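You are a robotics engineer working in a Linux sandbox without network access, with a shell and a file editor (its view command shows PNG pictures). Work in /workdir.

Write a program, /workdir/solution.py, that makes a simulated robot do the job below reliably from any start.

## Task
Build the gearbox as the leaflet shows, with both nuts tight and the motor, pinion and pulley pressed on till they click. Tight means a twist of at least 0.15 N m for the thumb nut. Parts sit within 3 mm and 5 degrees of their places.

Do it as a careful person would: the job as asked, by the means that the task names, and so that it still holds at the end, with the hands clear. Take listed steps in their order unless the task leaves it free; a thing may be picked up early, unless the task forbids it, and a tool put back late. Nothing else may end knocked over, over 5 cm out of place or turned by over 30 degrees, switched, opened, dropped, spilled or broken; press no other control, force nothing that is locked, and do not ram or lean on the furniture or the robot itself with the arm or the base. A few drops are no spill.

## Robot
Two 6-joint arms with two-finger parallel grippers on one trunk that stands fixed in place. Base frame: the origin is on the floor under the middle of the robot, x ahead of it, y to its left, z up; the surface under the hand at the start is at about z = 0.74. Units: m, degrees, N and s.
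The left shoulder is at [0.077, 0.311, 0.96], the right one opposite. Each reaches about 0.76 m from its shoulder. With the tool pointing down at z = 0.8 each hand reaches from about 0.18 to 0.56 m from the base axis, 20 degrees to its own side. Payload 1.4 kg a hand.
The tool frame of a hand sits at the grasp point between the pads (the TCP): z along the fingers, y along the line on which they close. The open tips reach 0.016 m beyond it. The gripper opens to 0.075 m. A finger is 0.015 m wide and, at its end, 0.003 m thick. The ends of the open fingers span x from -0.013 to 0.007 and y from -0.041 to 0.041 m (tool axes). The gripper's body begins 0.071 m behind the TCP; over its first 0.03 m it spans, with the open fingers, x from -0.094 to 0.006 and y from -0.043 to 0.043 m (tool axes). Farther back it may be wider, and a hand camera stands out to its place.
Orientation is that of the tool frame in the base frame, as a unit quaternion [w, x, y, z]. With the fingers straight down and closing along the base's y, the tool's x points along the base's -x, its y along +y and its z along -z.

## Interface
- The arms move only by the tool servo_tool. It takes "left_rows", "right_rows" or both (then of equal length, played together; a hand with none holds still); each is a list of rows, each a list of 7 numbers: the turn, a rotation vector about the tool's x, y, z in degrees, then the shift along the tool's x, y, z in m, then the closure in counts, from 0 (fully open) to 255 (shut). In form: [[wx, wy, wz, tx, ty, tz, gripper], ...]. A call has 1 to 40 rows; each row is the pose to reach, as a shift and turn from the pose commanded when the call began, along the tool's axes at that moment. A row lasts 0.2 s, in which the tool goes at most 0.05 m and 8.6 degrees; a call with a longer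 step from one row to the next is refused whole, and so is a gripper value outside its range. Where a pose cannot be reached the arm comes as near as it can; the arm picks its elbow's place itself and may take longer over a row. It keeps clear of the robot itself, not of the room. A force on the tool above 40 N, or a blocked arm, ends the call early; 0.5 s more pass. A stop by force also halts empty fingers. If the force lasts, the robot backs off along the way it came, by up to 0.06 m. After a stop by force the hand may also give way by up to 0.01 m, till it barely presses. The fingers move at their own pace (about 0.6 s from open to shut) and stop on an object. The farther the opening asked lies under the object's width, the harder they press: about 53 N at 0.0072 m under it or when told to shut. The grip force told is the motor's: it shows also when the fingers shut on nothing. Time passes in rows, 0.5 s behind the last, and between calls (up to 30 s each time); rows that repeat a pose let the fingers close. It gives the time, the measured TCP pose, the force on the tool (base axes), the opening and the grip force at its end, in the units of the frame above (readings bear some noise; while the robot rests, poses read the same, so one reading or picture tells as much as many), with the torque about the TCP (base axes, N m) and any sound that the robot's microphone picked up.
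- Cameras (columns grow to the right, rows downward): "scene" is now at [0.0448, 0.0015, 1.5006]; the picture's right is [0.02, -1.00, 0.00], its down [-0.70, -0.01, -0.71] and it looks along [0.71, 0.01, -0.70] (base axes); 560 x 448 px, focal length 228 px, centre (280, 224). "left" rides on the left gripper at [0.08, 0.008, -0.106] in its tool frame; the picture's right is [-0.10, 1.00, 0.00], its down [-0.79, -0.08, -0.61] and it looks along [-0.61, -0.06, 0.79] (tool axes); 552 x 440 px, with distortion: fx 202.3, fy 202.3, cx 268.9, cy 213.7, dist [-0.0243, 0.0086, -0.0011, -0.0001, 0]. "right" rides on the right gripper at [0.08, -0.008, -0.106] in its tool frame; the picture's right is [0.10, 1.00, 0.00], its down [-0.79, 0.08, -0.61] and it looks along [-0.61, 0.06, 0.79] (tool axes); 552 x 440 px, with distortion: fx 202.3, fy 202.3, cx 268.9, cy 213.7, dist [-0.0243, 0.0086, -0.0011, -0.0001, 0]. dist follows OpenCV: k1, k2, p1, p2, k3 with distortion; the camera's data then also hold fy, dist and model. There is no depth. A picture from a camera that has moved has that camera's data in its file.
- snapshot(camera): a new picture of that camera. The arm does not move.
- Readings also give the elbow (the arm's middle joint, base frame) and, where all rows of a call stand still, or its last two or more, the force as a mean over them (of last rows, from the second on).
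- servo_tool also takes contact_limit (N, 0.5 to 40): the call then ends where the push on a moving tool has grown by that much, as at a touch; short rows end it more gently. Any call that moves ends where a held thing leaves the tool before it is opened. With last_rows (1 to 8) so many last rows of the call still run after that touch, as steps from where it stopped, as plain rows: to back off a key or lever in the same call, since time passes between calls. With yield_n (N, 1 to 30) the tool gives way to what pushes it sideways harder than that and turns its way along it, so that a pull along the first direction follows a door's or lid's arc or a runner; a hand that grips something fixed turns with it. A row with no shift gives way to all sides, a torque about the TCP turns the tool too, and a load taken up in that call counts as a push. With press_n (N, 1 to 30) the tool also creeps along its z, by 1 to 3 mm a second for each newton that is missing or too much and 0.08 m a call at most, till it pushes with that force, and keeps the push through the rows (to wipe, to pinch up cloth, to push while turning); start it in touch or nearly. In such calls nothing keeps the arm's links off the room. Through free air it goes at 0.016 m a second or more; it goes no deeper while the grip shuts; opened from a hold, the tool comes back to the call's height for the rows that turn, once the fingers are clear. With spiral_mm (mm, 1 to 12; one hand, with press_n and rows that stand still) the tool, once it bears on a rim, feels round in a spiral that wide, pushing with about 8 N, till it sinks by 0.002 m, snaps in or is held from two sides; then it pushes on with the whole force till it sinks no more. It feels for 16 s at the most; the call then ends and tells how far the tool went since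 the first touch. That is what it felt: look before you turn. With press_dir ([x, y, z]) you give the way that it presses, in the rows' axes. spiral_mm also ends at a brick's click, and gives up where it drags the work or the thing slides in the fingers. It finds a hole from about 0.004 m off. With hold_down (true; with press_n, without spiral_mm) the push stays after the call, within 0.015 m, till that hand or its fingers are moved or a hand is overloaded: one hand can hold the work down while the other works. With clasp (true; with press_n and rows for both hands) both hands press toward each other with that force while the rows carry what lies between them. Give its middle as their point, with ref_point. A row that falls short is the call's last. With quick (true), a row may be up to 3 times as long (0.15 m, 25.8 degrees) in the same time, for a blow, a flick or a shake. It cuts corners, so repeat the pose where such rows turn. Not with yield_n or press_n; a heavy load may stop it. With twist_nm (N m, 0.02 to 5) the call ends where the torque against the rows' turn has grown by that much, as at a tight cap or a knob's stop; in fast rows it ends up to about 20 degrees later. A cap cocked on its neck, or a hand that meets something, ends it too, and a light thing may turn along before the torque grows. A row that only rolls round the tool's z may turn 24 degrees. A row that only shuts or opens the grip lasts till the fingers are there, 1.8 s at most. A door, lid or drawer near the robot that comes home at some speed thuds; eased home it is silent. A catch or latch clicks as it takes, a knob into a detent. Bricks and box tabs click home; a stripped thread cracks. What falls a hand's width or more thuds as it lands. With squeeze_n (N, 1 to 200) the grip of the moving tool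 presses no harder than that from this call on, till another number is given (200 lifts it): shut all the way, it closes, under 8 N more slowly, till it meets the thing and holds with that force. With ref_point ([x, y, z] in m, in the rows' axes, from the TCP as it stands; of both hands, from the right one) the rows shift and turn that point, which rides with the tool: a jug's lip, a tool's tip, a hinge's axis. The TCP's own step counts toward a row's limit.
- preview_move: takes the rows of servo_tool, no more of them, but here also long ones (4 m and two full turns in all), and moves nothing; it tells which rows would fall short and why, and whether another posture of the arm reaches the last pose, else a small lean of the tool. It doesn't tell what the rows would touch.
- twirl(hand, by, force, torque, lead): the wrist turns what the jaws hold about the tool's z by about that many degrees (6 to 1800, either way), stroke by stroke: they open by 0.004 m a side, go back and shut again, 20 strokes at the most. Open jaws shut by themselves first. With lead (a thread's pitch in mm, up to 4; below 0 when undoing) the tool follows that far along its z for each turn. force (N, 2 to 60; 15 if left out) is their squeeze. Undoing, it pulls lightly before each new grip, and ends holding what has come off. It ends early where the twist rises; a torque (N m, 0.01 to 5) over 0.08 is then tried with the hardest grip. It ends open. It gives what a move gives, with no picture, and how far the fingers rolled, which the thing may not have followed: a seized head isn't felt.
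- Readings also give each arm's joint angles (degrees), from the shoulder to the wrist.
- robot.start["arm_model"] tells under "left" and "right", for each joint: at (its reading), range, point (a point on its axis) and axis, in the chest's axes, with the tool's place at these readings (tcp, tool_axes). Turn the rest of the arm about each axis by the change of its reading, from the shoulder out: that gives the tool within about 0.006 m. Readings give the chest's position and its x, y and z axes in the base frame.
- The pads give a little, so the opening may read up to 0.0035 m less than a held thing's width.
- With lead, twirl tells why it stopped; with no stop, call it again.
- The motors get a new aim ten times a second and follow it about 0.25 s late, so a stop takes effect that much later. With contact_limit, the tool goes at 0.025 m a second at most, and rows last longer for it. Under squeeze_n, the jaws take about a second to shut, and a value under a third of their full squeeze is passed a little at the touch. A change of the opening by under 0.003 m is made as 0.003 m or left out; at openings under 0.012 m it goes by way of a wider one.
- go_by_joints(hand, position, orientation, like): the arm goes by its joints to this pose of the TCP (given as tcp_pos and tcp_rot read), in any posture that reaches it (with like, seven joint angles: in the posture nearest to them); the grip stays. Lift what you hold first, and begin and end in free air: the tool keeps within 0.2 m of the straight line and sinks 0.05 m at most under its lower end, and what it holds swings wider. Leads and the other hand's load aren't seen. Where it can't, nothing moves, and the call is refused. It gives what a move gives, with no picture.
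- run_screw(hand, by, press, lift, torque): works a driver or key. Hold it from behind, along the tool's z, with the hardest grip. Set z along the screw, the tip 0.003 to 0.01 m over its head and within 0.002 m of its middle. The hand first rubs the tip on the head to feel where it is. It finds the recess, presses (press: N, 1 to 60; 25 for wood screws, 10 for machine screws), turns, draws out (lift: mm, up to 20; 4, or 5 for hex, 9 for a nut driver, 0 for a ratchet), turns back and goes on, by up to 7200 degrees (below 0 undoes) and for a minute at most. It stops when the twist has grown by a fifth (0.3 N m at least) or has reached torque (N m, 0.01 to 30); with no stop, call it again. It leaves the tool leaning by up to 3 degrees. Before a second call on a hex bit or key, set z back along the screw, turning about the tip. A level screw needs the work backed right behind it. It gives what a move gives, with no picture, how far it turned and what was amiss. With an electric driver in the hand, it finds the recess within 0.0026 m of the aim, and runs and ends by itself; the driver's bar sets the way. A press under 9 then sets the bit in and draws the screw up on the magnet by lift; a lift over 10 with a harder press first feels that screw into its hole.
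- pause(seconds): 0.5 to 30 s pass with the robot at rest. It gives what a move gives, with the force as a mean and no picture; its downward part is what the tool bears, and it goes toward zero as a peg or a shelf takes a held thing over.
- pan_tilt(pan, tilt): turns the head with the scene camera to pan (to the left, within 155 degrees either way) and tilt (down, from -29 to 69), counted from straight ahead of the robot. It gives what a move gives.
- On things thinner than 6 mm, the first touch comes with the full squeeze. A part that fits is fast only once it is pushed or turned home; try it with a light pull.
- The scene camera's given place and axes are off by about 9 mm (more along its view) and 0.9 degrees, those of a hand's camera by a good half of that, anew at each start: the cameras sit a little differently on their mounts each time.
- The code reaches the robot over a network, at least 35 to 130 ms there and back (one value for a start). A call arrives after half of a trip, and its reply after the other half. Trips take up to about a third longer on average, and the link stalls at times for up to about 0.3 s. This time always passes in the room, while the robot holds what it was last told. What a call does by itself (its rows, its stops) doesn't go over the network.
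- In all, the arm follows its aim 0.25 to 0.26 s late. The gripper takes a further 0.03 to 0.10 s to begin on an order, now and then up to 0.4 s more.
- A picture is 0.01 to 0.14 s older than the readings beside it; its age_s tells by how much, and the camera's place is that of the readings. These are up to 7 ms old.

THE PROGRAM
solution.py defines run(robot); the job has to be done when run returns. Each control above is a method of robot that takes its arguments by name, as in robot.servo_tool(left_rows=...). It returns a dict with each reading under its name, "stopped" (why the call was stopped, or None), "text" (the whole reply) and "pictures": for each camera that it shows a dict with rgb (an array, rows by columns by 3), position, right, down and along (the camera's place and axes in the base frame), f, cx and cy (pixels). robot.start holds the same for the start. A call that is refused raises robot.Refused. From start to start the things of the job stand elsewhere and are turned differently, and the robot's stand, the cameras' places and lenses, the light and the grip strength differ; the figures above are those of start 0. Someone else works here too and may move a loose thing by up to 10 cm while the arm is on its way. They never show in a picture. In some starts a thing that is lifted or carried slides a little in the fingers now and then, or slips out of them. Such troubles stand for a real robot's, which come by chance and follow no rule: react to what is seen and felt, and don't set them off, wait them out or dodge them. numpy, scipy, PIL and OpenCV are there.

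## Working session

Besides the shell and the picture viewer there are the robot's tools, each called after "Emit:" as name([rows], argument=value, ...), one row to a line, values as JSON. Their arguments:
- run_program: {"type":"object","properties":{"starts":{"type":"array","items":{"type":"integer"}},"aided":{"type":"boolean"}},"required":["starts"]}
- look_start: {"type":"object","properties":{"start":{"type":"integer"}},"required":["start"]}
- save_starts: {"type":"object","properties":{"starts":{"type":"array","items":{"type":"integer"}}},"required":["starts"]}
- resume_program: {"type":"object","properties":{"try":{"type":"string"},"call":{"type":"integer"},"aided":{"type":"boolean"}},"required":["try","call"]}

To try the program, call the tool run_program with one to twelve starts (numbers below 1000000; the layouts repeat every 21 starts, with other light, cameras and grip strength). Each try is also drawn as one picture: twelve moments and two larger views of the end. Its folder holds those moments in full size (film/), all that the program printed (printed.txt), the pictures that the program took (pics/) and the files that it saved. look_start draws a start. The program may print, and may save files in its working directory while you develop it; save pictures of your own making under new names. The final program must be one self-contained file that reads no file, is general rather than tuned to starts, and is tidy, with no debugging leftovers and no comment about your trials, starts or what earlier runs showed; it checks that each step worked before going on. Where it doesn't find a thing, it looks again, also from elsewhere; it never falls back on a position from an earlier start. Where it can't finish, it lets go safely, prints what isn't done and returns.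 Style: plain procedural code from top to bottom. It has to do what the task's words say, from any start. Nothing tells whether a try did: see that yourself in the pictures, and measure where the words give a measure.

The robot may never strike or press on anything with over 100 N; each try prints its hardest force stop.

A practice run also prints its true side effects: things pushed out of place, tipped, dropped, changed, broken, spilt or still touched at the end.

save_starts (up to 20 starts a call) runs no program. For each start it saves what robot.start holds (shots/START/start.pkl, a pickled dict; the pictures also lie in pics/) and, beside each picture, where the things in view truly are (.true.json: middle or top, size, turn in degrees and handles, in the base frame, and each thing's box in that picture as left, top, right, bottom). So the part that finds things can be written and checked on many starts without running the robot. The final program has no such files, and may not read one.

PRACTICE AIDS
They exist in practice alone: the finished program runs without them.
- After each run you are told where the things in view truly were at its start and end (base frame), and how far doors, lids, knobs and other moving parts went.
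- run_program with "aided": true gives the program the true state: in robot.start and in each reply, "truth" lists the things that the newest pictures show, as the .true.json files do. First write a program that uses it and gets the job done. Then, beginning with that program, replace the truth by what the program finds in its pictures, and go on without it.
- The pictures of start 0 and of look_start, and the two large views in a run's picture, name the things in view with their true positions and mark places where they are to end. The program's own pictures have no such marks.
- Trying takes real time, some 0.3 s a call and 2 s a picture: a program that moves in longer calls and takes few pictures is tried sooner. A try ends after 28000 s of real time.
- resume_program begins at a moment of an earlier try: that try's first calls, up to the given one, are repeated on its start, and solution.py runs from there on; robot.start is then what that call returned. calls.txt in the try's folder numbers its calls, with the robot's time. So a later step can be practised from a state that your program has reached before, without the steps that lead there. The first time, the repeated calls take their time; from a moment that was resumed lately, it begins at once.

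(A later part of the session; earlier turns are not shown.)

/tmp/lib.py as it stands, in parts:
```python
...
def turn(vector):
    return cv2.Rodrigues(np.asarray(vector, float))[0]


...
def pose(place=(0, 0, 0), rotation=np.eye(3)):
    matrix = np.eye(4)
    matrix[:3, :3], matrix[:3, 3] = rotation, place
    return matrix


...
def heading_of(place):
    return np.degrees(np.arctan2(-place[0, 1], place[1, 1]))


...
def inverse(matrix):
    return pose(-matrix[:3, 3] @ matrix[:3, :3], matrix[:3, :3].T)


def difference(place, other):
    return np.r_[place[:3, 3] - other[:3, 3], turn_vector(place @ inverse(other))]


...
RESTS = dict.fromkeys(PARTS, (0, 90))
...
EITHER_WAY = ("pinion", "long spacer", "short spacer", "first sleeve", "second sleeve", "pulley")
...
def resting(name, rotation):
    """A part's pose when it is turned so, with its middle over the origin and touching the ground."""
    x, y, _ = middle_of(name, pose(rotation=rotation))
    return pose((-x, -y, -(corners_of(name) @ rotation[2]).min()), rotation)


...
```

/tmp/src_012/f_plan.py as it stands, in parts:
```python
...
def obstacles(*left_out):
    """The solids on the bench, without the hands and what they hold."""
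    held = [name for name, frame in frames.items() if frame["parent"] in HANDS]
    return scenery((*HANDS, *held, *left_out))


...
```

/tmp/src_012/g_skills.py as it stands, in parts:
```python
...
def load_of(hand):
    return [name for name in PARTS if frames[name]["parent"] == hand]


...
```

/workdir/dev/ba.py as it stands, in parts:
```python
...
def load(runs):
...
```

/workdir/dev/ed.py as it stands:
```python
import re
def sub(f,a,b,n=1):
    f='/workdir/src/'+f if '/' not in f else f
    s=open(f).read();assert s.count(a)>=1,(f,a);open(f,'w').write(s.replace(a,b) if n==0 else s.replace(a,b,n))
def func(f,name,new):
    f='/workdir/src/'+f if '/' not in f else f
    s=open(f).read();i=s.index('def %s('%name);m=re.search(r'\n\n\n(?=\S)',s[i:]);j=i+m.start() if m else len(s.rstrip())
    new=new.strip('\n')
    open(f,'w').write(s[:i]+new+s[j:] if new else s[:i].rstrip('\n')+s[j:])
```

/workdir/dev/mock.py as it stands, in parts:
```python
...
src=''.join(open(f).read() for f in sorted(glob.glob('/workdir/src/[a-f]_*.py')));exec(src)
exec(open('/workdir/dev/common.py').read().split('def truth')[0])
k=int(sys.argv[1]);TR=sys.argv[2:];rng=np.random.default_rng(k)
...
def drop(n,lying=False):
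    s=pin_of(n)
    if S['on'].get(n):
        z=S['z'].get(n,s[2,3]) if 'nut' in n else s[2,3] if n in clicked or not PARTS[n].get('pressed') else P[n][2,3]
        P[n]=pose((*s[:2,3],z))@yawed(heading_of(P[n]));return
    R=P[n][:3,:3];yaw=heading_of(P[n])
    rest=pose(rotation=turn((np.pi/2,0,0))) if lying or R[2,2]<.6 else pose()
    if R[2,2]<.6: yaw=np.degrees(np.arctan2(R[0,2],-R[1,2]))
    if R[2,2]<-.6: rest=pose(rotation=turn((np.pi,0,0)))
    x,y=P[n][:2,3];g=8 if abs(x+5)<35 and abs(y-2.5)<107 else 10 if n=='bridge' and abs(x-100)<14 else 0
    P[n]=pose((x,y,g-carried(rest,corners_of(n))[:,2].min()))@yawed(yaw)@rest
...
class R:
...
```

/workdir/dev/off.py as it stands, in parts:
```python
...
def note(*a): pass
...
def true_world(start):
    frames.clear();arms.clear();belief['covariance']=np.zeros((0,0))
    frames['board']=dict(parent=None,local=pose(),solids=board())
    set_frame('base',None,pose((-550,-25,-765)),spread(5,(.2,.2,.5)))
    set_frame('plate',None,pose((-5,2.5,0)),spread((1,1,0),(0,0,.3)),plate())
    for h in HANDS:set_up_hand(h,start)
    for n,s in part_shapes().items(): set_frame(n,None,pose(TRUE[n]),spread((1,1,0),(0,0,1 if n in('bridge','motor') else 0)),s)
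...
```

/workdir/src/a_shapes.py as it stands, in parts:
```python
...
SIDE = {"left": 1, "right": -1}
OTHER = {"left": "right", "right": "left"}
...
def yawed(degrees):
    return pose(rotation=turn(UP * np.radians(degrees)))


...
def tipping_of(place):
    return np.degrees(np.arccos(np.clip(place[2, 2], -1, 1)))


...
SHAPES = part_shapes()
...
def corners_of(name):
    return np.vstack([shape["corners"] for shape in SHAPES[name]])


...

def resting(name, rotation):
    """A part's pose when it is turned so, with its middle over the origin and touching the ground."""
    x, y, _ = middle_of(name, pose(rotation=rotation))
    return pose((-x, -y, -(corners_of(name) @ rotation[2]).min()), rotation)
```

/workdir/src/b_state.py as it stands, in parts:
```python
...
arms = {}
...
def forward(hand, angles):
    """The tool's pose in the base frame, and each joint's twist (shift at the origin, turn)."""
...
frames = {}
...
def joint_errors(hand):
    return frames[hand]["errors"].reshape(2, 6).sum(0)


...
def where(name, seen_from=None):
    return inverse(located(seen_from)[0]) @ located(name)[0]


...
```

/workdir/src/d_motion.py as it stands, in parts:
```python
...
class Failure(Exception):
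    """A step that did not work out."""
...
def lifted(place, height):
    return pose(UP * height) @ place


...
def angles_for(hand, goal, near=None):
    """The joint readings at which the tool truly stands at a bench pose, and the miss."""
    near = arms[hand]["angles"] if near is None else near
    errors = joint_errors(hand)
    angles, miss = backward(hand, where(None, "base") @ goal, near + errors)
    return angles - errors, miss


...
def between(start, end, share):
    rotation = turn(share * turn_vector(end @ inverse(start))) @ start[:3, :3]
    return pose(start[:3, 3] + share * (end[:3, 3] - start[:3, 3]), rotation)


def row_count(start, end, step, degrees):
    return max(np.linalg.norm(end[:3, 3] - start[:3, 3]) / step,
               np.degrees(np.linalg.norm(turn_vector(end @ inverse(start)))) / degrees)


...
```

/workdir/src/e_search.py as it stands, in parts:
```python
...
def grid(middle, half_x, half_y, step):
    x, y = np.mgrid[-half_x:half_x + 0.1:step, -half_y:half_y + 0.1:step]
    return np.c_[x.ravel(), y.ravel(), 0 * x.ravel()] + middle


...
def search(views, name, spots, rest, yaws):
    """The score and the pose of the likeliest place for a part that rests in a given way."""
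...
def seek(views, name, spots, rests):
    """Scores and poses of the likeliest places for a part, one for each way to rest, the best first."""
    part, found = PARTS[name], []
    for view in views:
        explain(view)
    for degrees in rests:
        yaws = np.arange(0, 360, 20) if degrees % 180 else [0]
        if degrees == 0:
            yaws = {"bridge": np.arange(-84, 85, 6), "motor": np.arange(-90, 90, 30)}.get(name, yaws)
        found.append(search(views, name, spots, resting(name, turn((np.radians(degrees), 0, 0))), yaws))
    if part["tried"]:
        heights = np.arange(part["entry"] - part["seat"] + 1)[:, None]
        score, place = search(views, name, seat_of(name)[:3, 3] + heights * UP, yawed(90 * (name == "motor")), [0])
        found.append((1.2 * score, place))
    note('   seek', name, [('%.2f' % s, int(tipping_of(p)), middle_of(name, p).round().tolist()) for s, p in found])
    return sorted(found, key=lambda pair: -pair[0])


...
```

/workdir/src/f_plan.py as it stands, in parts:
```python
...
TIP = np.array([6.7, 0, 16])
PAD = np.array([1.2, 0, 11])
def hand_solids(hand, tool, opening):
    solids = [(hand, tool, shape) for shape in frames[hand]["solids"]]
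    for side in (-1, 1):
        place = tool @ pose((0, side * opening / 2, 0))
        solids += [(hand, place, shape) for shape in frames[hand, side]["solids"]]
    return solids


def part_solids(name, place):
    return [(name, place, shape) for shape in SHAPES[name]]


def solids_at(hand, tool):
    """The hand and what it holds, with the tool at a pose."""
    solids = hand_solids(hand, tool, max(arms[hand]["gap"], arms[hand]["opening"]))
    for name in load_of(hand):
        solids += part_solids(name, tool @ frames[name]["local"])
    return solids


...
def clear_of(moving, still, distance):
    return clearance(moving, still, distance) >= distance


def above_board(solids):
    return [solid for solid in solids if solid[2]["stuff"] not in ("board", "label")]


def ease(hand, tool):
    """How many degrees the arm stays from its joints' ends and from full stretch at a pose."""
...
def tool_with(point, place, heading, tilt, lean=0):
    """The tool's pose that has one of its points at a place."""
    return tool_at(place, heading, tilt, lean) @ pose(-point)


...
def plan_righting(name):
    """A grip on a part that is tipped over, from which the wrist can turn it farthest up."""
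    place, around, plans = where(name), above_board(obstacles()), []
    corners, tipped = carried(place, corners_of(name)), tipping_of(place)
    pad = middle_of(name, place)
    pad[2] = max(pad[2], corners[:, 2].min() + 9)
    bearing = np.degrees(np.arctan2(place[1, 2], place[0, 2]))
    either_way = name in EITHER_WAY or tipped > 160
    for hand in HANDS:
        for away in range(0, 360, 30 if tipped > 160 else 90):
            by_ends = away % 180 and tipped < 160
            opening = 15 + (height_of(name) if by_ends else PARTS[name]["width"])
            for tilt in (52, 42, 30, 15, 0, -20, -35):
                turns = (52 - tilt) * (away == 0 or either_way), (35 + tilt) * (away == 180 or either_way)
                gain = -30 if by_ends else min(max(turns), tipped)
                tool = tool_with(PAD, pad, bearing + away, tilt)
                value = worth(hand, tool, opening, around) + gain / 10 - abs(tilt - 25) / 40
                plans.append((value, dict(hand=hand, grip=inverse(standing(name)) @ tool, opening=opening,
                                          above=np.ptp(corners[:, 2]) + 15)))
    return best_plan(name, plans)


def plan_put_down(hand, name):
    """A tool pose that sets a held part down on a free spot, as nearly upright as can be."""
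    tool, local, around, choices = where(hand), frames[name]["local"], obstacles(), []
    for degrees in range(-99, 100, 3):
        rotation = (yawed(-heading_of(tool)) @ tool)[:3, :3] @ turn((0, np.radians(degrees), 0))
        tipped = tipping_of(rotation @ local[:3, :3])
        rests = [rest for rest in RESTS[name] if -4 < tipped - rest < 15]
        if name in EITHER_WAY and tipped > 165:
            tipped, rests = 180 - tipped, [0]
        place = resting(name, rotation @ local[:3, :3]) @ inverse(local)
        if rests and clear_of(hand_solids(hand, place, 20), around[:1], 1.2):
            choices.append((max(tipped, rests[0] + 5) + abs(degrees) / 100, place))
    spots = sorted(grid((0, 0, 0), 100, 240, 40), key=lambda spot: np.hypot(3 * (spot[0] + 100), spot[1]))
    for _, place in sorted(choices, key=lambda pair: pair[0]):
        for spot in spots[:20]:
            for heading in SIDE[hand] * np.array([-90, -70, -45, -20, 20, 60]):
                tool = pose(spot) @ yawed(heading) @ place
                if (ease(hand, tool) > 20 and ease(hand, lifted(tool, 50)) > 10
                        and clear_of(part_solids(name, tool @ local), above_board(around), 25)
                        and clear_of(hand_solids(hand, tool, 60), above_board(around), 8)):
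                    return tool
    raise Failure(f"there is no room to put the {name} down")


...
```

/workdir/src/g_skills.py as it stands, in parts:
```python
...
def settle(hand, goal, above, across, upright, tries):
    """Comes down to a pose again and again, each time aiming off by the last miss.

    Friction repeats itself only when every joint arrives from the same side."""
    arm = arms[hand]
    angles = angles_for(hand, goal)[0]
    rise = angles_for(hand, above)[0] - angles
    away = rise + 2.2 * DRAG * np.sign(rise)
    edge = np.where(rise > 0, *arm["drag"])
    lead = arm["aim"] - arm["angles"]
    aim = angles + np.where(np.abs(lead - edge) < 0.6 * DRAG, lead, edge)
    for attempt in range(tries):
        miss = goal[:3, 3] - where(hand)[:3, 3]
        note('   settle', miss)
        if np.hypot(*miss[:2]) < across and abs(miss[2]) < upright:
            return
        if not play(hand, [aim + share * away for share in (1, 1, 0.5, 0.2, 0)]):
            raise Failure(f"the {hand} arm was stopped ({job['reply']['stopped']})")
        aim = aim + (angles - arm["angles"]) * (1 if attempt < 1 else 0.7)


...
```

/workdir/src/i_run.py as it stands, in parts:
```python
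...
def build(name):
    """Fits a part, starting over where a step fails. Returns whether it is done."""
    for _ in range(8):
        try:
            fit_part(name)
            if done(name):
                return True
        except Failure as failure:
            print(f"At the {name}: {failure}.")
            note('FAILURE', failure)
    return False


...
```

```bash
cd /workdir; pkill -f mock.py; cat > /tmp/e.py <<'EOF'
import sys;sys.path.insert(0,'/workdir/dev')
from ed import *
sub('e_search.py','''        found.append(search(views, name, spots, resting(name, turn((np.radians(degrees), 0, 0))), yaws))
''','''        rest = resting(name, turn((np.radians(degrees), 0, 0)))
        found.append(search(views, name, spots, rest, yaws))
        if degrees == 90 and name not in EITHER_WAY:
            about_face = heading_of(found[-1][1] @ inverse(rest)) + np.array([160, 180, 200])
            found.append(search(views, name, spots, rest, about_face))
''')
sub('g_skills.py','''        miss = goal[:3, 3] - where(hand)[:3, 3]
        note('   settle', miss)
        if np.hypot(*miss[:2]) < across and abs(miss[2]) < upright:
''','''        miss = difference(goal @ point, where(hand) @ point)
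        note('   settle', miss[:3], np.degrees(miss[3:]))
        if np.hypot(*miss[:2]) < across and abs(miss[2]) < upright and np.linalg.norm(miss[3:]) < 0.04:
''')
sub('g_skills.py','''    arm = arms[hand]
    angles = angles_for(hand, goal)[0]
    rise =''','''    arm, point = arms[hand], frames[load_of(hand)[0]]["local"] if load_of(hand) else pose(TIP)
    angles = angles_for(hand, goal)[0]
    rise =''')
sub('i_run.py','for _ in range(8):','for _ in range(12):')
M='/workdir/dev/mock.py'
sub(M,"rest=pose(rotation=turn((np.pi/2,0,0))) if lying or R[2,2]<.6 else pose()","rest=pose(rotation=turn((np.radians(RESTS[n][1]),0,0))) if n!='bridge' and (lying or R[2,2]<.9) else pose()")
sub(M,"if R[2,2]<.6: yaw","if R[2,2]<.9: yaw")
sub(M,"if R[2,2]<-.6: rest","if R[2,2]<-.9 and n not in('motor','red gear'): rest")
EOF
python3 /tmp/e.py; sh dev/build.sh x7; export OMP_NUM_THREADS=1
(timeout 570 python3 -u dev/mock.py 1 "topple:motor" "topple:pinion:(-90,100,40)" "topple:long spacer:(-12,125,-103)" "drop:short spacer:(60,130,0)" "topple:first sleeve:(60,-130,100)" "drop:bridge:(61,6,1)"> /tmp/m1.txt 2>&1 &) ; timeout 570 python3 -u dev/mock.py 2 "slide:motor" "topple:red gear:(-90,-100,40)" "flip:blue gear:(-90,140,0)" "topple:yellow gear:(60,200,0)" "flip:first nut:(-80,-130,0)" "topple:second nut:(-80,-130,30)" "topple:pulley:(-90,-150,70)" > /tmp/m2.txt 2>&1; cat /tmp/m1.txt /tmp/m2.txt
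```

```text
1944 solution.py
MOCK topple:motor
At the motor: the motor has slipped out.
Not done: motor, pinion, long spacer, short spacer, red gear, blue gear, yellow gear, white gear, first sleeve, second sleeve, bridge, first nut, second nut, pulley.
clock 698 real 156
blue gear [-80. 258. -11.]; white gear [  2. 204. -27.]; yellow gear [ 84. 230. -19.]; motor [-94.8 -47.8  -0.5]; pinion [-30. 100. -27.]; long spacer [ 30. 124.  -8.]; short spacer [ 90. 150.  -8.]; bridge [105.   0. -38.]; first nut [-90. -80. -53.]; second nut [-30. -80. -53.]; first sleeve [ 30. -80.  -8.]; second sleeve [ 90. -80.  -8.]; red gear [ -80. -202.  -12.]; pulley [  15. -202.  -54.]; MOCK slide:motor
MOCK topple:red gear:(-90,-100,40)
At the red gear: the red gear has slipped out.
MOCK limit right [35. 60. 31. 88. 90. 95.] at 210
MOCK limit right [35. 60. 31. 89. 90. 94.] at 211
Not done: red gear, blue gear, yellow gear, white gear, first sleeve, second sleeve, bridge, first nut, second nut, pulley.
clock 798 real 176
blue gear [-80. 258. -11.]; white gear [  2. 204. -27.]; yellow gear [ 84. 230. -19.]; motor [0. 0. 0.]; pinion [0. 0. 0.]; long spacer [0. 0. 0.]; short spacer [0. 0. 0.]; bridge [105.   0. -38.]; first nut [-90. -80. -53.]; second nut [-30. -80. -53.]; first sleeve [ 30. -80.  -8.]; second sleeve [ 90. -80.  -8.]; red gear [-86.5  63.8  12.2]; pulley [  15. -202.  -54.]; 
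```

```bash
cd /workdir; for k in 1 2; do grep "=====\|FAIL\|inspect\|put down\|LEFT\|Error\|gap [0-9.]* 0$" /tmp/mock$k/dev.txt | grep -v "lead" | cut -c1-190 | tail -n +$((k*k*4))| head -22; echo; done
```

```text
[30 55 33] FAILURE the motor has slipped out
[48 95 44] inspect motor 3 True [-51.05 136.19   7.46] tip 90 yaw -9 err [ 0.02 -0.07 -0.04] tilt 90 yaw 90
[48 95 45] ===== motor left tilt 15 -0.12310247391892025 None False
[53 100 46] gap 18.42538303078075 0
[54 102 46] put down [-99.99   1.74  20.  ] -89.99999999999999 tilt 15 90.16338472645259
[69 142 53] inspect motor 3 True [-99.88  -0.11   7.41] tip 90 yaw -141 err [ 0.   -0.04 -0.09] tilt 90 yaw 0
[69 142 53] ===== motor right tilt 42 90.2451400229557 None False
[75 155 55] gap 18.419605978429534 0
[76 157 57] put down [-100.18   -6.18   17.96] 89.99999999999996 tilt 42 90.09089182078371
[91 197 63] inspect motor 3 True [-99.92   0.28   7.39] tip 90 yaw -159 err [ 0.01 -0.03 -0.11] tilt 90 yaw 0
[91 197 64] ===== motor right tilt 42 90.0448853089814 None False
[97 210 65] gap 18.435654577793805 0
[98 212 67] put down [-100.19   -6.32   17.9 ] 89.99999999999994 tilt 42 90.15727768040622
[113 252 73] inspect motor 3 True [-99.85   0.29   7.36] tip 90 yaw 177 err [ 0.02 -0.06 -0.14] tilt 90 yaw 0
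[113 252 74] ===== motor right tilt 42 89.94696187581178 None False
[119 265 76] gap 18.423484008386318 0
[120 267 77] put down [-100.11   -6.29   17.89] 89.99999999999996 tilt 42 90.09933510463114
[135 306 84] inspect motor 3 True [-99.82   0.3    7.35] tip 90 yaw -178 err [ 0.04 -0.02 -0.15] tilt 90 yaw 0
[135 306 84] ===== motor right tilt 42 90.00418479671913 None False
[141 320 86] gap 18.42505848853626 0
[142 322 88] put down [-100.09   -6.31   17.9 ] 89.99999999999997 tilt 42 90.05799634688557
[157 361 95] inspect motor 3 True [-99.86   0.18   7.36] tip 90 yaw 168 err [ 0.03 -0.08 -0.14] tilt 90 yaw 0

[114 155 73] FAILURE the red gear has slipped out
[132 192 81] inspect red gear 3 True [ -75.55 -117.35   13.49] tip 115 yaw -140 err [-0.06 -0.07  0.03] tilt 115 yaw -140
[132 192 82] ===== red gear right tilt 0 -50.24022639712268 None False
[137 199 83] gap 9.32160853623181 0
[138 201 84] put down [-99.39  -0.99  24.48] -59.999999999999815 tilt 0 115.52305796404312
[153 242 90] inspect red gear 3 True [-99.66   0.03  13.53] tip 115 yaw -150 err [-0.07  0.01  0.07] tilt 115 yaw -150
[153 242 90] ===== red gear right tilt 52 120.09945704786512 None False
[159 258 93] gap 9.30056265241073 0
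[160 260 93] put down [-102.65   -7.2    21.3 ] 70.00000000000023 tilt 52 115.4871216349889
[175 301 99] inspect red gear 3 True [-99.81   0.37  13.52] tip 115 yaw 159 err [-0.05 -0.    0.05] tilt 115 yaw 160
[175 301 99] ===== red gear right tilt 52 70.13314493631968 None False
[181 315 102] gap 9.276576967419047 0
[182 316 102] put down [-102.91   -7.43   21.25] 69.99999999999991 tilt 52 115.42195680415269
[197 356 108] inspect red gear 3 True [-99.8    0.14  13.53] tip 115 yaw 159 err [-0.07  0.02  0.07] tilt 115 yaw 160
[197 356 108] ===== red gear right tilt 52 69.96860536251309 None False
[203 369 110] gap 9.27420622547297 0
[204 371 110] put down [-102.89   -7.45   21.24] 69.99999999999986 tilt 52 115.4253444072092
[219 410 117] inspect red gear 3 True [-99.63  -0.04  13.53] tip 115 yaw 160 err [-0.04  0.    0.07] tilt 115 yaw 160
[219 410 117] ===== red gear right tilt 52 69.92765570404768 None False
[225 423 119] gap 9.280135427099015 0
[226 425 119] put down [-102.84   -7.47   21.28] 69.99999999999987 tilt 52 115.41070898399825
[241 464 125] inspect red gear 3 True [-99.89   0.32  13.51] tip 115 yaw 159 err [-0.05  0.02  0.04] tilt 115 yaw 160
```

```bash
cd /workdir/dev; cat > s7.py <<'EOF'
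import os;os.environ['SRC']='a-i'
from off import *
start=pickle.load(open('/workdir/shots/1/start.pkl','rb'));true_world(start)
print(np.degrees(arms['left']['limits']).round().tolist())
for spot in ((-100,0),(-100,100),(-100,220),(-120,-60),(0,200),(60,130)):
    print(spot,'  tilt:',*['%4d'%t for t in (-55,-45,-35,-25,0,25,45,55,65)])
    for hd in range(-150,181,30):
        row=[ease('left',tool_with(PAD,(*spot,15),hd,t)) for t in (-55,-45,-35,-25,0,25,45,55,65)]
        if max(row)>5: print('   heading %5d  '%hd,*['%4d'%e if e>0 else '   .' for e in row])
EOF
python3 s7.py
```

```text
[[-148.0, 173.0], [-88.0, 118.0], [2.0, 175.0], [-88.0, 88.0], [2.0, 178.0], [-118.0, 118.0]]
(-100, 0)   tilt:  -55  -45  -35  -25    0   25   45   55   65
   heading  -150     61   56   48   39    9    .    .    .    .
   heading  -120      .    .    6   26   41   45   41   25    .
   heading   -90      .    .    .    .   28   60   57   51   46
   heading   -60      .    .    .    .   17   64   40   30   24
   heading   -30      .    .    .    .   13   62   35   26   19
   heading     0      .    .    .    .   20   66   44   36   29
   heading    30      .    .    .    .   33   55   65   63   61
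   heading    60     20   31   37   42   45   39    .    .    .
(-100, 100)   tilt:  -55  -45  -35  -25    0   25   45   55   65
   heading  -120     48   55   60   63   66   42    .    .    .
   heading   -90      .    .    .   24   57   59   51   49   49
   heading   -60      .    .    .    .   50   50   31   23   17
   heading   -30      .    .    .    .   46   46   22   13    7
   heading     0      .    .    .    .   48   48   26   17   11
   heading    30      .    .    .    .   54   55   42   37   33
   heading    60      .   28   44   51   62   66   50   18    .
   heading    90     53   51   51   50   14    .    .    .    .
(-100, 220)   tilt:  -55  -45  -35  -25    0   25   45   55   65
   heading  -120     48   45   44   45   25    .    .    .    .
   heading   -90      .   45   55   62   59   54   56   23    .
   heading   -60      .    .    .   19   66   44   31   26   23
   heading   -30      .    .    .    .   62   38   17    9    3
   heading     0      .    .    .    .   61   36   14    5    .
   heading    30      .    .    .    .   64   40   23   16   11
   heading    60      .    .   22   50   62   49   44   43   44
   heading    90     63   63   59   56   55   31    .    .    .
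(-120, -60)   tilt:  -55  -45  -35  -25    0   25   45   55   65
   heading  -150     45   47   48   48   36    .    .    .    .
   heading  -120      .    .    .    .   24   38   41   39   34
   heading   -90      .    .    .    .    .   54   58   51   45
   heading   -60      .    .    .    .    .   61   44   34   27
   heading   -30      .    .    .    .    .   62   43   33   26
   heading     0      .    .    .    .    .   56   54   46   40
   heading    30      .    .    .    .   20   42   49   50   49
   heading    60     29   35   39   40   36   15    .    .    .
(0, 200)   tilt:  -55  -45  -35  -25    0   25   45   55   65
   heading  -120     54   55   55   53   22    .    .    .    .
   heading   -90      .    .    .    .   28   38   37   33   16
   heading   -60      .    .    .    .    9   54   60   53   47
   heading   -30      .    .    .    .    .   62   44   34   27
   heading     0      .    .    .    .    .   64   41   31   24
   heading    30      .    .    .    .    .   58   51   43   36
   heading    60      .    .    .    .   21   45   55   57   58
   heading    90     19   29   34   37   37   24    .    .    .
(60, 130)   tilt:  -55  -45  -35  -25    0   25   45   55   65
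   heading   -60      .    .    .    .    .   12   50   60   64
   heading   -30      .    .    .    .    .   28   66   54   46
   heading     0      .    .    .    .    .   28   66   54   46
   heading    30      .    .    .    .    .   12   50   61   63
```

```bash
cd /workdir; cat > /tmp/e.py <<'EOF'
import sys;sys.path.insert(0,'/workdir/dev')
from ed import *
sub('a_shapes.py','''def resting(name''','''def steady_angle(name):
    """The tipping from which a part is sure to fall back on its foot."""
    corners, shapes = corners_of(name), SHAPES[name]
    centre = np.average([s["middle"][2] for s in shapes], weights=[s["half"].prod() for s in shapes])
    return 0.6 * np.degrees(np.arctan2(corners[corners[:, 2] == 0, 1].max(), centre))


def resting(name''')
func('f_plan.py','ease','''
def posture(hand, tool):
    return angles_for(hand, tool, np.radians([0, 30, 80, 35, 90, 0]))


def ease(hand, tool):
    """How many degrees the arm stays from its joints' ends and from full stretch at a pose."""
    angles, miss = posture(hand, tool)
    low, high = arms[hand]["limits"].T
    margins = np.degrees(np.minimum(angles - low, high - angles))
    return -90 if miss > 0.5 else min(margins[2] - 20, 4 * (margins.min() - 6))
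''')
sub('f_plan.py','''                turns = (52 - tilt) * (away == 0 or either_way), (35 + tilt) * (away == 180 or either_way)
                gain = -30 if by_ends else min(max(turns), tipped)
''','''                turns = (55 - tilt) * (away == 0 or either_way), (42 + tilt) * (away == 180 or either_way)
                gain = -30 if by_ends else min(max(turns), tipped)
''')
func('f_plan.py','plan_put_down','''
def ways_to_put(hand, name):
    """Tool poses in which a held part touches the ground, those that leave it most upright first."""
    tool, local, choices = where(hand), frames[name]["local"], []
    for degrees in range(-111, 112, 3):
        rotation = (yawed(-heading_of(tool)) @ tool)[:3, :3] @ turn((0, np.radians(degrees), 0))
        tipped = tipping_of(rotation @ local[:3, :3])
        tipped = min(tipped, 180 - tipped) if name in EITHER_WAY else tipped
        place = resting(name, rotation @ local[:3, :3]) @ inverse(local)
        stays = tipped < steady_angle(name) or min(abs(tipped - rest) for rest in RESTS[name]) < 5
        if (stays or name.endswith("gear")) and clear_of(hand_solids(hand, place, 20), obstacles()[:1], 1.2):
            choices.append((max(tipped, 4) + abs(degrees) / 50, place))
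    return [place for _, place in sorted(choices, key=lambda pair: pair[0])]


def plan_put_down(hand, name):
    """A tool pose that sets a held part down on a free spot.

    A part that cannot be stood up yet is laid with its top to the robot, for the next grip."""
    local, around = frames[name]["local"], above_board(obstacles())
    spots = sorted(grid((0, 0, 0), 100, 240, 40), key=lambda spot: np.hypot(3 * (spot[0] + 100), spot[1]))
    for place in ways_to_put(hand, name):
        turned = [yawed(SIDE[hand] * heading) @ place for heading in range(-150, 91, 15)]
        turned.sort(key=lambda tool: 5 * (tool @ local)[0, 2] + abs(heading_of(tool)) / 90)
        for tool in (pose(spot) @ tool for tool in turned for spot in spots[:16]):
            if (ease(hand, tool) > 25 and ease(hand, lifted(tool, 50)) > 15
                    and clear_of(part_solids(name, tool @ local), around, 25)
                    and clear_of(hand_solids(hand, tool, 60), around, 8)):
                return tool
    raise Failure(f"there is no room to put the {name} down")
''')
func('g_skills.py','route','''
def crossing(hand, start, goal):
    """Poses from one to another: on a straight line if the joints allow it, else by the joints."""
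    shares = np.linspace(0, 1, int(row_count(start, goal, 29, 6.5)) + 2)
    line = [between(start, goal, share) for share in shares]
    if all(ease(hand, tool) > -10 for tool in line):
        return line
    first, last = (posture(hand, tool)[0] + joint_errors(hand) for tool in (start, goal))
    return [where("base") @ forward(hand, first + share * (last - first))[0] for share in shares]


def route(hand, goal):
    """Waypoints up, across as low as is safe, and down to a pose."""
    start, other = where(hand), solids_at(OTHER[hand], where(OTHER[hand]))
    around = obstacles() + other
    for extra in range(0, 100, 12):
        height = max(start[2, 3], goal[2, 3] + 8) + extra
        rise, fall = lifted(start, height - start[2, 3]), lifted(goal, height - goal[2, 3])
        across = crossing(hand, rise, fall)
        if (all(clear_of(solids_at(hand, tool), around, 14) for tool in across)
                and all(clear_of(solids_at(hand, between(fall, goal, share)), other, 14)
                        for share in (0.5, 1))):
            return rise, *across, fall, goal
    return None
''')
EOF
python3 /tmp/e.py; sh dev/build.sh x7; export OMP_NUM_THREADS=1
(timeout 570 python3 -u dev/mock.py 1 "topple:motor" "topple:pinion:(-90,100,40)" "topple:long spacer:(-12,125,-103)" "drop:short spacer:(60,130,0)" "topple:first sleeve:(60,-130,100)" "drop:bridge:(61,6,1)"> /tmp/m1.txt 2>&1 &) ; timeout 570 python3 -u dev/mock.py 2 "slide:motor" "topple:red gear:(-90,-100,40)" "flip:blue gear:(-90,140,0)" "topple:yellow gear:(60,200,0)" "flip:first nut:(-80,-130,0)" "topple:second nut:(-80,-130,30)" "topple:pulley:(-90,-150,70)" > /tmp/m2.txt 2>&1; cat /tmp/m1.txt /tmp/m2.txt
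```

```text
1970 solution.py
MOCK topple:motor
At the motor: the motor has slipped out.
At the motor: there is no way to take hold of the motor.
At the motor: there is no way to take hold of the motor.
At the motor: there is no way to take hold of the motor.
At the motor: there is no way to take hold of the motor.
At the motor: there is no way to take hold of the motor.
At the motor: there is no way to take hold of the motor.
At the motor: there is no way to take hold of the motor.
At the motor: there is no way to take hold of the motor.
At the motor: there is no way to take hold of the motor.
Not done: motor, pinion, long spacer, short spacer, red gear, blue gear, yellow gear, white gear, first sleeve, second sleeve, bridge, first nut, second nut, pulley.
clock 203 real 70
blue gear [-80. 258. -11.]; white gear [  2. 204. -27.]; yellow gear [ 84. 230. -19.]; motor [ -96.1 -182.8   -8. ]; pinion [-30. 100. -27.]; long spacer [ 30. 124.  -8.]; short spacer [ 90. 150.  -8.]; bridge [105.   0. -38.]; first nut [-90. -80. -53.]; second nut [-30. -80. -53.]; first sleeve [ 30. -80.  -8.]; second sleeve [ 90. -80.  -8.]; red gear [ -80. -202.  -12.]; pulley [  15. -202.  -54.]; MOCK slide:motor
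MOCK topple:red gear:(-90,-100,40)
At the red gear: the red gear has slipped out.
MOCK hit right -0.9 {'b'} at 210
MOCK flip:blue gear:(-90,140,0)
At the blue gear: the blue gear has slipped out.
MOCK topple:yellow gear:(60,200,0)
At the yellow gear: the yellow gear has slipped out.
MOCK hit left -2.1 {'yellow gear'} at 577
MOCK hit left -2.4 {'yellow gear'} at 589
MOCK limit right [28. 61. 32. 89. 89. 43.] at 646
MOCK limit right [28. 58. 32. 89. 89. 42.] at 646
MOCK topple:second nut:(-80,-130,30)
At the first nut: the first nut has slipped out.
MOCK flip:first nut:(-80,-130,0)
At the second nut: the second nut has slipped out.
MOCK topple:pulley:(-90,-150,70)
At the pulley: the pulley has slipped out.
MOCK hit right -8.4 {'bridge', 'first nut'} at 1450
MOCK hit right -3.1 {'p'} at 1456
MOCK hit right -4.4 {'bridge', 'first nut', 'p'} at 1462
MOCK hit right -3.1 {'p'} at 1467
MOCK hit right -4.3 {'bridge', 'first nut', 'p'} at 1472
MOCK hit right -3.1 {'p'} at 1477
MOCK hit right -2.3 {'bridge'} at 1515
At the pulley: the fingers missed the pulley.
MOCK hit right -2.6 {'blue gear', 'bridge', 'red gear', 'pulley'} at 1520
MOCK hit right -4.9 {'bridge', 'first nut', 'second sleeve'} at 1525
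At the pulley: the pulley is not to be seen.
At the pulley: the pulley is not to be seen.
At the pulley: the pulley is not to be seen.
At the pulley: the pulley is not to be seen.
At the pulley: the pulley is not to be seen.
At the pulley: the pulley is not to be seen.
```

```bash
cd /workdir; f(){ grep "=====\|FAIL\|inspect\|put down\|LEFT\|Error\|gap [0-9.]* 0$" /tmp/mock$1/dev.txt | grep -v "lead" | cut -c1-170; }; f 1 | head -16; echo; f 2 | tail -n +16 | head -90
```

```text
[21 39 29] inspect motor 3 True [-94.97 164.99  17.  ] tip 0 yaw 90 err [ 0.03 -0.01 -0.  ] tilt 0 yaw 90
[21 39 30] ===== motor left tilt 26 180.0 -90 True
[28 51 33] gap 13.525824952973558 0
[30 55 33] FAILURE the motor has slipped out
[48 95 44] inspect motor 3 True [-51.05 136.19   7.47] tip 90 yaw -7 err [ 0.02 -0.08 -0.03] tilt 90 yaw 90
[48 95 45] ===== motor left tilt 15 -0.15124299073978242 None False
[53 101 46] gap 18.430998800688275 0
[54 103 46] put down [-98.31   1.67  20.71] -134.99999999999997 tilt 18 87.16032737814548
[69 145 54] inspect motor 3 True [-99.8   -0.06   7.46] tip 90 yaw -147 err [ 0.01 -0.07 -0.04] tilt 90 yaw -45
[69 145 54] ===== motor right tilt 42 45.181862253030914 None False
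[75 158 56] gap 18.406160489439536 0
[76 160 57] put down [-104.59 -111.93   25.93] 120.00000000000001 tilt 39 8.907418497702105
[89 196 67] inspect motor 3 True [-101.12 -117.8    17.  ] tip 0 yaw 30 err [ 0.  0. -0.] tilt 0 yaw 30
[89 196 67] FAILURE there is no way to take hold of the motor
[89 196 68] FAILURE there is no way to take hold of the motor
[89 196 68] FAILURE there is no way to take hold of the motor

[114 156 73] FAILURE the red gear has slipped out
[132 193 82] inspect red gear 3 True [ -75.54 -117.36   13.5 ] tip 115 yaw -139 err [-0.04 -0.08  0.03] tilt 115 yaw -140
[132 193 82] ===== red gear right tilt 0 -50.265971244367464 None False
[137 200 84] gap 9.327621908699317 0
[138 202 84] put down [-100.03   30.71   40.65] 90.00000000000007 tilt 63 52.48429478150854
[153 250 91] inspect red gear 3 True [-99.92  43.07  13.46] tip 116 yaw 2 err [ 0.02  0.03 -0.  ] tilt 115 yaw 0
[153 250 91] ===== red gear left tilt 52 -89.68624909368442 None False
[158 258 94] gap 9.309329542432142 0
[159 260 95] put down [-99.88  48.94  37.47] 89.99999999999993 tilt 47 16.56367719464995
[174 308 102] inspect red gear 3 True [-99.63  46.79  25.  ] tip 0 yaw -0 err [ 0.03  0.   -0.  ] tilt 0 yaw 0
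[174 308 104] ===== red gear right tilt 36 29.999999999999996 30 True
[180 322 106] gap 9.277847116076863 0
[196 340 111] LEFT red gear 1 [ 0.04 -0.13  0.05] [-0.17  0.11] fast False err [-0.05 -0.09  0.05] tilt 0 yaw 0
[196 340 113] ===== blue gear left tilt 42 -80.0 -70 True
[203 353 116] gap 43.73415245855864 0
[205 357 116] FAILURE the blue gear has slipped out
[223 396 126] inspect blue gear 3 True [-89.97 140.     7.  ] tip 180 yaw -180 err [0.03 0.   0.  ] tilt 180 yaw -180
[223 396 127] ===== blue gear right tilt 52 34.780333494643315 None False
[229 408 129] gap 43.72095758946101 0
[230 410 130] put down [-105.17 -111.25   29.86] 120.00000000000017 tilt 41 87.01188620256436
[243 446 138] inspect blue gear 3 True [-101.75 -117.12    9.45] tip 30 yaw 30 err [-0.01 -0.01 -0.04] tilt 30 yaw 30
[243 446 138] ===== blue gear left tilt 30 -59.88587360137171 None False
[249 459 140] gap 43.38684782425566 0
[250 461 140] put down [-96.8    5.64  17.69] -119.99999999999982 tilt 42 18.110834387240374
[263 490 148] inspect blue gear 3 True [-98.99   1.59   7.  ] tip 0 yaw -0 err [-0.02 -0.03 -0.  ] tilt 0 yaw -30
[263 490 149] ===== blue gear left tilt 42 9.999999999999996 -70 True
[269 504 152] gap 43.73106644821846 0
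[285 523 158] LEFT blue gear 1 [ 0.07 -0.04 -0.08] [ 0.02 -0.14] fast False err [ 0.05 -0.07 -0.08] tilt 0 yaw -110
[285 523 161] ===== yellow gear left tilt 42 -19.999999999999996 -70 True
[292 533 163] gap 39.31007505923694 0
[294 537 163] FAILURE the yellow gear has slipped out
[312 572 174] inspect yellow gear 3 True [ 59.98 196.22   9.44] tip 33 yaw -1 err [-0.02  0.03 -0.02] tilt 33 yaw 0
[312 572 174] ===== yellow gear left tilt 52 0.1316318673872416 None False
[317 579 176] gap 20.581739919775302 0
[318 581 176] put down [-102.1     8.04   16.42] -74.99999999999999 tilt 52 33.135087749434554
[333 621 184] inspect yellow gear 3 True [-103.73   -1.44    9.4 ] tip 33 yaw -76 err [ 0.11 -0.01 -0.06] tilt 33 yaw -75
[333 621 185] ===== yellow gear right tilt 30 14.74003868781759 None False
[339 634 187] gap 39.01694448055247 0
[340 636 187] put down [-98.87 -80.27  18.37] -15.000000000000066 tilt 0 3.065516350963616
[354 673 193] inspect yellow gear 3 True [-99.72 -79.9    7.  ] tip 0 yaw -0 err [ 0.03 -0.04 -0.  ] tilt 0 yaw -105
[354 673 195] ===== yellow gear left tilt 42 -19.999999999999996 -70 True
[360 686 198] gap 39.30576004048966 0
[376 704 204] LEFT yellow gear 1 [ 0.03  0.01 -0.01] [-0.04 -0.15] fast False err [ 0.   -0.01 -0.01] tilt 0 yaw -155
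[376 704 206] ===== white gear left tilt 36 -29.999999999999996 -70 True
[383 714 209] gap 35.01345572940605 0
[397 728 214] LEFT white gear 1 [ 0.02  0.06 -0.  ] [ 0.18 -0.24] fast False err [ 0.02  0.02 -0.  ] tilt 0 yaw -40
[397 728 216] ===== first sleeve right tilt 48 29.999999999999996 20 True
[404 739 219] gap 12.467834784122282 0
[418 756 223] LEFT first sleeve 1 [-0.02 -0.   -0.12] [0.13 0.02] fast False err [ 0.   -0.   -0.12] tilt 0 yaw -10
[418 756 226] ===== second sleeve right tilt 42 19.999999999999996 20 True
[425 767 229] gap 12.580546366227694 0
[439 783 234] LEFT second sleeve 1 [-0.04 -0.01 -0.16] [-0.02 -0.09] fast False err [-0.06 -0.05 -0.16] tilt 0 yaw 0
[439 783 234] ===== bridge left tilt 48 -89.99999999999999 -90 True
[447 800 237] gap 20.881009756874036 0
[462 814 242] LEFT bridge 1 [0.06 0.02 0.02] [ 0.14 -0.1 ] fast False err [0.04 0.01 0.02] tilt 0 yaw 0
[462 814 246] ===== first nut left tilt 48 -39.99999999999999 -40 True
[468 826 248] gap 22.223476655518446 0
[470 829 248] FAILURE the first nut has slipped out
[488 866 259] inspect first nut 3 True [ -76.57 -135.91   11.86] tip 90 yaw 159 err [-0.07  0.15  0.09] tilt 90 yaw 30
[488 866 259] ===== first nut right tilt 15 119.51612095991318 None False
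[493 875 261] gap 22.109338390237035 0
[494 877 261] put down [-101.04    0.03   22.92] 3.3169501775424594e-13 tilt 12 86.9861869763357
[509 923 269] inspect first nut 3 True [-99.58   0.44  11.81] tip 90 yaw -152 err [ 0.   -0.03  0.04] tilt 90 yaw -90
[509 923 270] ===== first nut right tilt 52 0.28622969038946167 None False
[515 936 272] gap 22.072639652934228 0
[516 938 273] put down [-102.43  -75.27   17.71] 120.00000000000007 tilt 26 11.645724253755052
[530 978 280] inspect first nut 3 True [-100.36  -78.77    7.  ] tip 0 yaw -0 err [-0.01 -0.05 -0.  ] tilt 0 yaw 30
[530 978 283] ===== first nut left tilt 31 -20.0 -20 True
[536 991 286] gap 22.2234670097963 0
[586 1084 297] LEFT first nut 1 [ 0.06  0.13 -0.06] [-0.11  0.73] fast True err [ 0.02  0.21 -0.06] tilt 0 yaw -65
[586 1084 300] ===== second nut right tilt 31 79.99999999999999 20 True
[593 1094 302] gap 22.224651066356707 0
[595 1098 303] FAILURE the second nut has slipped out
[613 1134 311] inspect second nut 3 True [ -80.08 -129.87    7.1 ] tip 179 yaw -179 err [-0.08  0.13  0.1 ] tilt 180 yaw -180
[613 1134 313] ===== second nut left tilt 52 -30.57510039254813 None False
[619 1146 315] gap 22.073410014873968 0
[620 1148 316] put down [-97.26 169.11  19.94] 74.99999999999997 tilt 38 91.1597172406904
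[632 1178 323] inspect second nut 3 True [-98.54 159.65  11.85] tip 90 yaw 33 err [-0.    0.    0.08] tilt 90 yaw -15
[632 1178 323] ===== second nut right tilt 52 74.999747931645 None False
[638 1191 325] gap 22.04084003895846 0
[639 1193 326] put down [-98.46 -45.79  17.72] -74.99999999999994 tilt 26 11.728896721655154
[653 1233 333] inspect second nut 3 True [-99.56 -40.98   7.  ] tip 0 yaw -0 err [-0.   -0.03 -0.  ] tilt 0 yaw -165
[653 1233 336] ===== second nut right tilt 31 29.999999999999996 20 True
[658 1239 338] gap 22.039746978726257 0
[708 1321 348] LEFT second nut 1 [-0.08  0.06 -0.01] [-0.67  0.24] fast True err [-0.17  0.08 -0.01] tilt 0 yaw -130
[708 1321 351] ===== pulley right tilt 36 29.999999999999996 60 True
[715 1332 354] gap 34.00782587418655 0
[717 1335 354] FAILURE the pulley has slipped out
[735 1371 363] inspect pulley 3 True [ -84.37 -151.99   17.82] tip 90 yaw -170 err [-0.    0.06  0.07] tilt 90 yaw 70
[735 1371 363] ===== pulley left tilt 52 -20.065645770862243 None False
```

```bash
cd /workdir; pkill -f mock.py; grep -v "unseen" /tmp/mock2/dev.txt | grep -A42 "inspect pulley 3 True . -84" | cut -c1-190
```

```text
[735 1371 363] inspect pulley 3 True [ -84.37 -151.99   17.82] tip 90 yaw -170 err [-0.    0.06  0.07] tilt 90 yaw 70
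[735 1371 363] ===== pulley left tilt 52 -20.065645770862243 None False
[740 1383 365]    settle [0.13 0.05 0.05] [-0.04  0.04 -0.  ]
[740 1383 365] pick [ -90.   -149.96   17.73] off [-0.14 -0.06 -0.06]
[741 1383 365] gap 34.031593625647965 0
[742 1385 365] put down [-103.25   34.59   17.77] -119.99999999999997 tilt 29 171.24149929614543
[744 1391 366]    settle [  0.05  -0.2  -13.11] [ 0.01 -0.01 -0.01]
[745 1393 366]    settle [0.01 0.01 0.01] [ 0.  0. -0.]
[756 1423 371]    seek pulley [('0.61', 0, [-99.0, 41.0, 6.0]), ('0.25', 90, [-105.0, 41.0, 18.0]), ('0.00', 0, [-11.0, -41.0, 60.0])]
[756 1423 372]    try pulley 0.61 0.99 tip 0 yaw -0 [-99.35  40.9    6.  ] err [ 0.02 -0.05 -0.  ] tilt 180 yaw 151
[756 1423 372] inspect pulley 3 True [-99.35  40.9    6.  ] tip 0 yaw -0 err [ 0.02 -0.05 -0.  ] tilt 180 yaw 151
[756 1423 374] ===== pulley right tilt 36 29.999999999999996 60 True
[758 1433 374]    watch (array([-128.67,   42.79,   75.23]), np.float64(22.000000000000007))
[761 1435 376]    settle [ 0.    0.07 -0.01] [ 0.01  0.01 -0.01]
[761 1435 376] pick [-99.36  40.89  -0.  ] off [-0.01 -0.07  0.01]
[762 1436 376] gap 34.08962317719716 0
[764 1442 376]    watch (array([-128.67,   42.79,   75.23]), np.float64(22.000000000000007))
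[768 1446 379]    held 1 [-0.04  0.07 14.98] tilt [-0.06  0.08] yaw 60.0 in hand [ 6.72  0.01 18.49] 36.0 err [-0.04 -0.01 -0.02] tilt 180 yaw -179
[768 1446 379]    settle [ 0.04 -0.07 -2.98] [0.08 0.06 0.03]
[769 1448 379]    settle [ 0.  0. -0.] [-0. -0. -0.]
[770 1449 379]    down [-0.   -0.01  4.  ] F [0, 0, 0] M [0, 0, 0] lead [-0.3   0.8   0.69 -0.5  -0.35 -0.25] gap 34.1 0
[771 1450 379]    seat [-3.98 -2.55 -4.01] F [0, 0, 0] M [0, 0, 0] lead [ 0.    0.9   0.75  0.62  0.39 -0.  ] gap 34.1 0
[772 1451 379]    press 9 [-29.07 -19.1  -39.16] F [0, 0, 0] M [0, 0, 0] lead [ 0.    0.8   0.69  0.5   0.35 -0.  ] gap 34.1 0
[773 1452 379]    press 14 [-41.51 -26.2  -49.67] F [0, 0, 0] M [0, 0, 0] lead [ 0.    2.05  1.38  1.21  0.97 -0.2 ] gap 34.1 0
[774 1453 379]    press 19 [-42.82 -21.05 -49.06] F [0, 0, 0] M [0, 0, 0] lead [ 0.3   3.72  2.24  1.6   1.88 -0.55] gap 34.1 0
[775 1454 379]    press 24 [-49.57 -16.08 -48.37] F [0, 0, 0] M [0, 0, 0] lead [ 0.3   5.53  3.09  1.2   2.93 -0.85] gap 34.1 0
[776 1455 379]    press 31 [-70.55 -13.02 -47.19] F [0, 0, 0] M [0, 0, 0] lead [ 0.3   8.22  4.14 -2.27  4.72 -1.51] gap 34.1 0
[777 1456 379]    press 38 [-88.    -5.11 -46.51] F [0, 0, 0] M [0, 0, 0] lead [ 0.3  10.57  4.92 -5.05  6.61 -2.21] gap 34.1 0
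[780 1458 380]    held 1 [-11.79  -3.31 -17.03] tilt [2.64 1.47] yaw 60.1 in hand [ 6.8  -0.01 18.43] 36.1 err [-0.03 -0.09 -0.01] tilt 177 yaw -179
[781 1461 380]    wiggle [-13.49  -7.16 -33.91] F [0, 0, 0] M [0, 0, 0] lead [-0.14  0.48  0.03  0.    0.06 -0.15] gap 34.1 0
[782 1462 380]    press 9 [-35.53 -20.74 -44.57] F [0, 0, 0] M [0, 0, 0] lead [-0.14  0.81 -0.37  0.51  0.35 -0.15] gap 34.1 0
[783 1463 380]    press 14 [-42.28 -25.04 -49.64] F [0, 0, 0] M [0, 0, 0] lead [-0.14  2.05  1.38  1.22  0.97 -0.35] gap 34.1 0
[784 1463 380]    press 19 [-42.85 -21.03 -49.05] F [0, 0, 0] M [0, 0, 0] lead [ 0.3   3.72  2.24  1.62  1.88 -0.55] gap 34.1 0
[785 1464 380]    press 24 [-49.59 -16.06 -48.36] F [0, 0, 0] M [0, 0, 0] lead [ 0.3   5.54  3.08  1.22  2.94 -0.85] gap 34.1 0
[786 1465 380]    press 31 [-70.57 -13.   -47.17] F [0, 0, 0] M [0, 0, 0] lead [ 0.3   8.22  4.14 -2.25  4.73 -1.51] gap 34.1 0
[787 1467 380]    press 38 [-88.04  -5.11 -46.49] F [0, 0, 0] M [0, 0, 0] lead [ 0.3  10.58  4.92 -5.03  6.62 -2.21] gap 34.1 0
[790 1468 382]    held 1 [-11.79  -3.26 -17.04] tilt [2.63 1.45] yaw 60.1 in hand [ 6.83 -0.03 18.39] 36.1 err [-0.04 -0.14 -0.  ] tilt 177 yaw -179
[791 1471 382]    wiggle [-13.5   -7.16 -33.92] F [0, 0, 0] M [0, 0, 0] lead [-0.14  0.48  0.03  0.    0.06 -0.15] gap 34.1 0
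[792 1472 382]    press 9 [-35.55 -20.74 -44.57] F [0, 0, 0] M [0, 0, 0] lead [-0.14  0.81 -0.37  0.51  0.35 -0.15] gap 34.1 0
[793 1473 382]    press 14 [-42.31 -25.03 -49.64] F [0, 0, 0] M [0, 0, 0] lead [-0.14  2.06  1.38  1.23  0.97 -0.35] gap 34.1 0
[794 1474 382]    press 19 [-42.88 -21.03 -49.04] F [0, 0, 0] M [0, 0, 0] lead [ 0.3   3.73  2.24  1.63  1.88 -0.55] gap 34.1 0
[795 1475 382]    press 24 [-49.63 -16.07 -48.35] F [0, 0, 0] M [0, 0, 0] lead [ 0.3   5.54  3.08  1.23  2.94 -0.85] gap 34.1 0
[796 1476 382]    press 31 [-70.62 -13.01 -47.16] F [0, 0, 0] M [0, 0, 0] lead [ 0.3   8.23  4.14 -2.24  4.73 -1.51] gap 34.1 0
```

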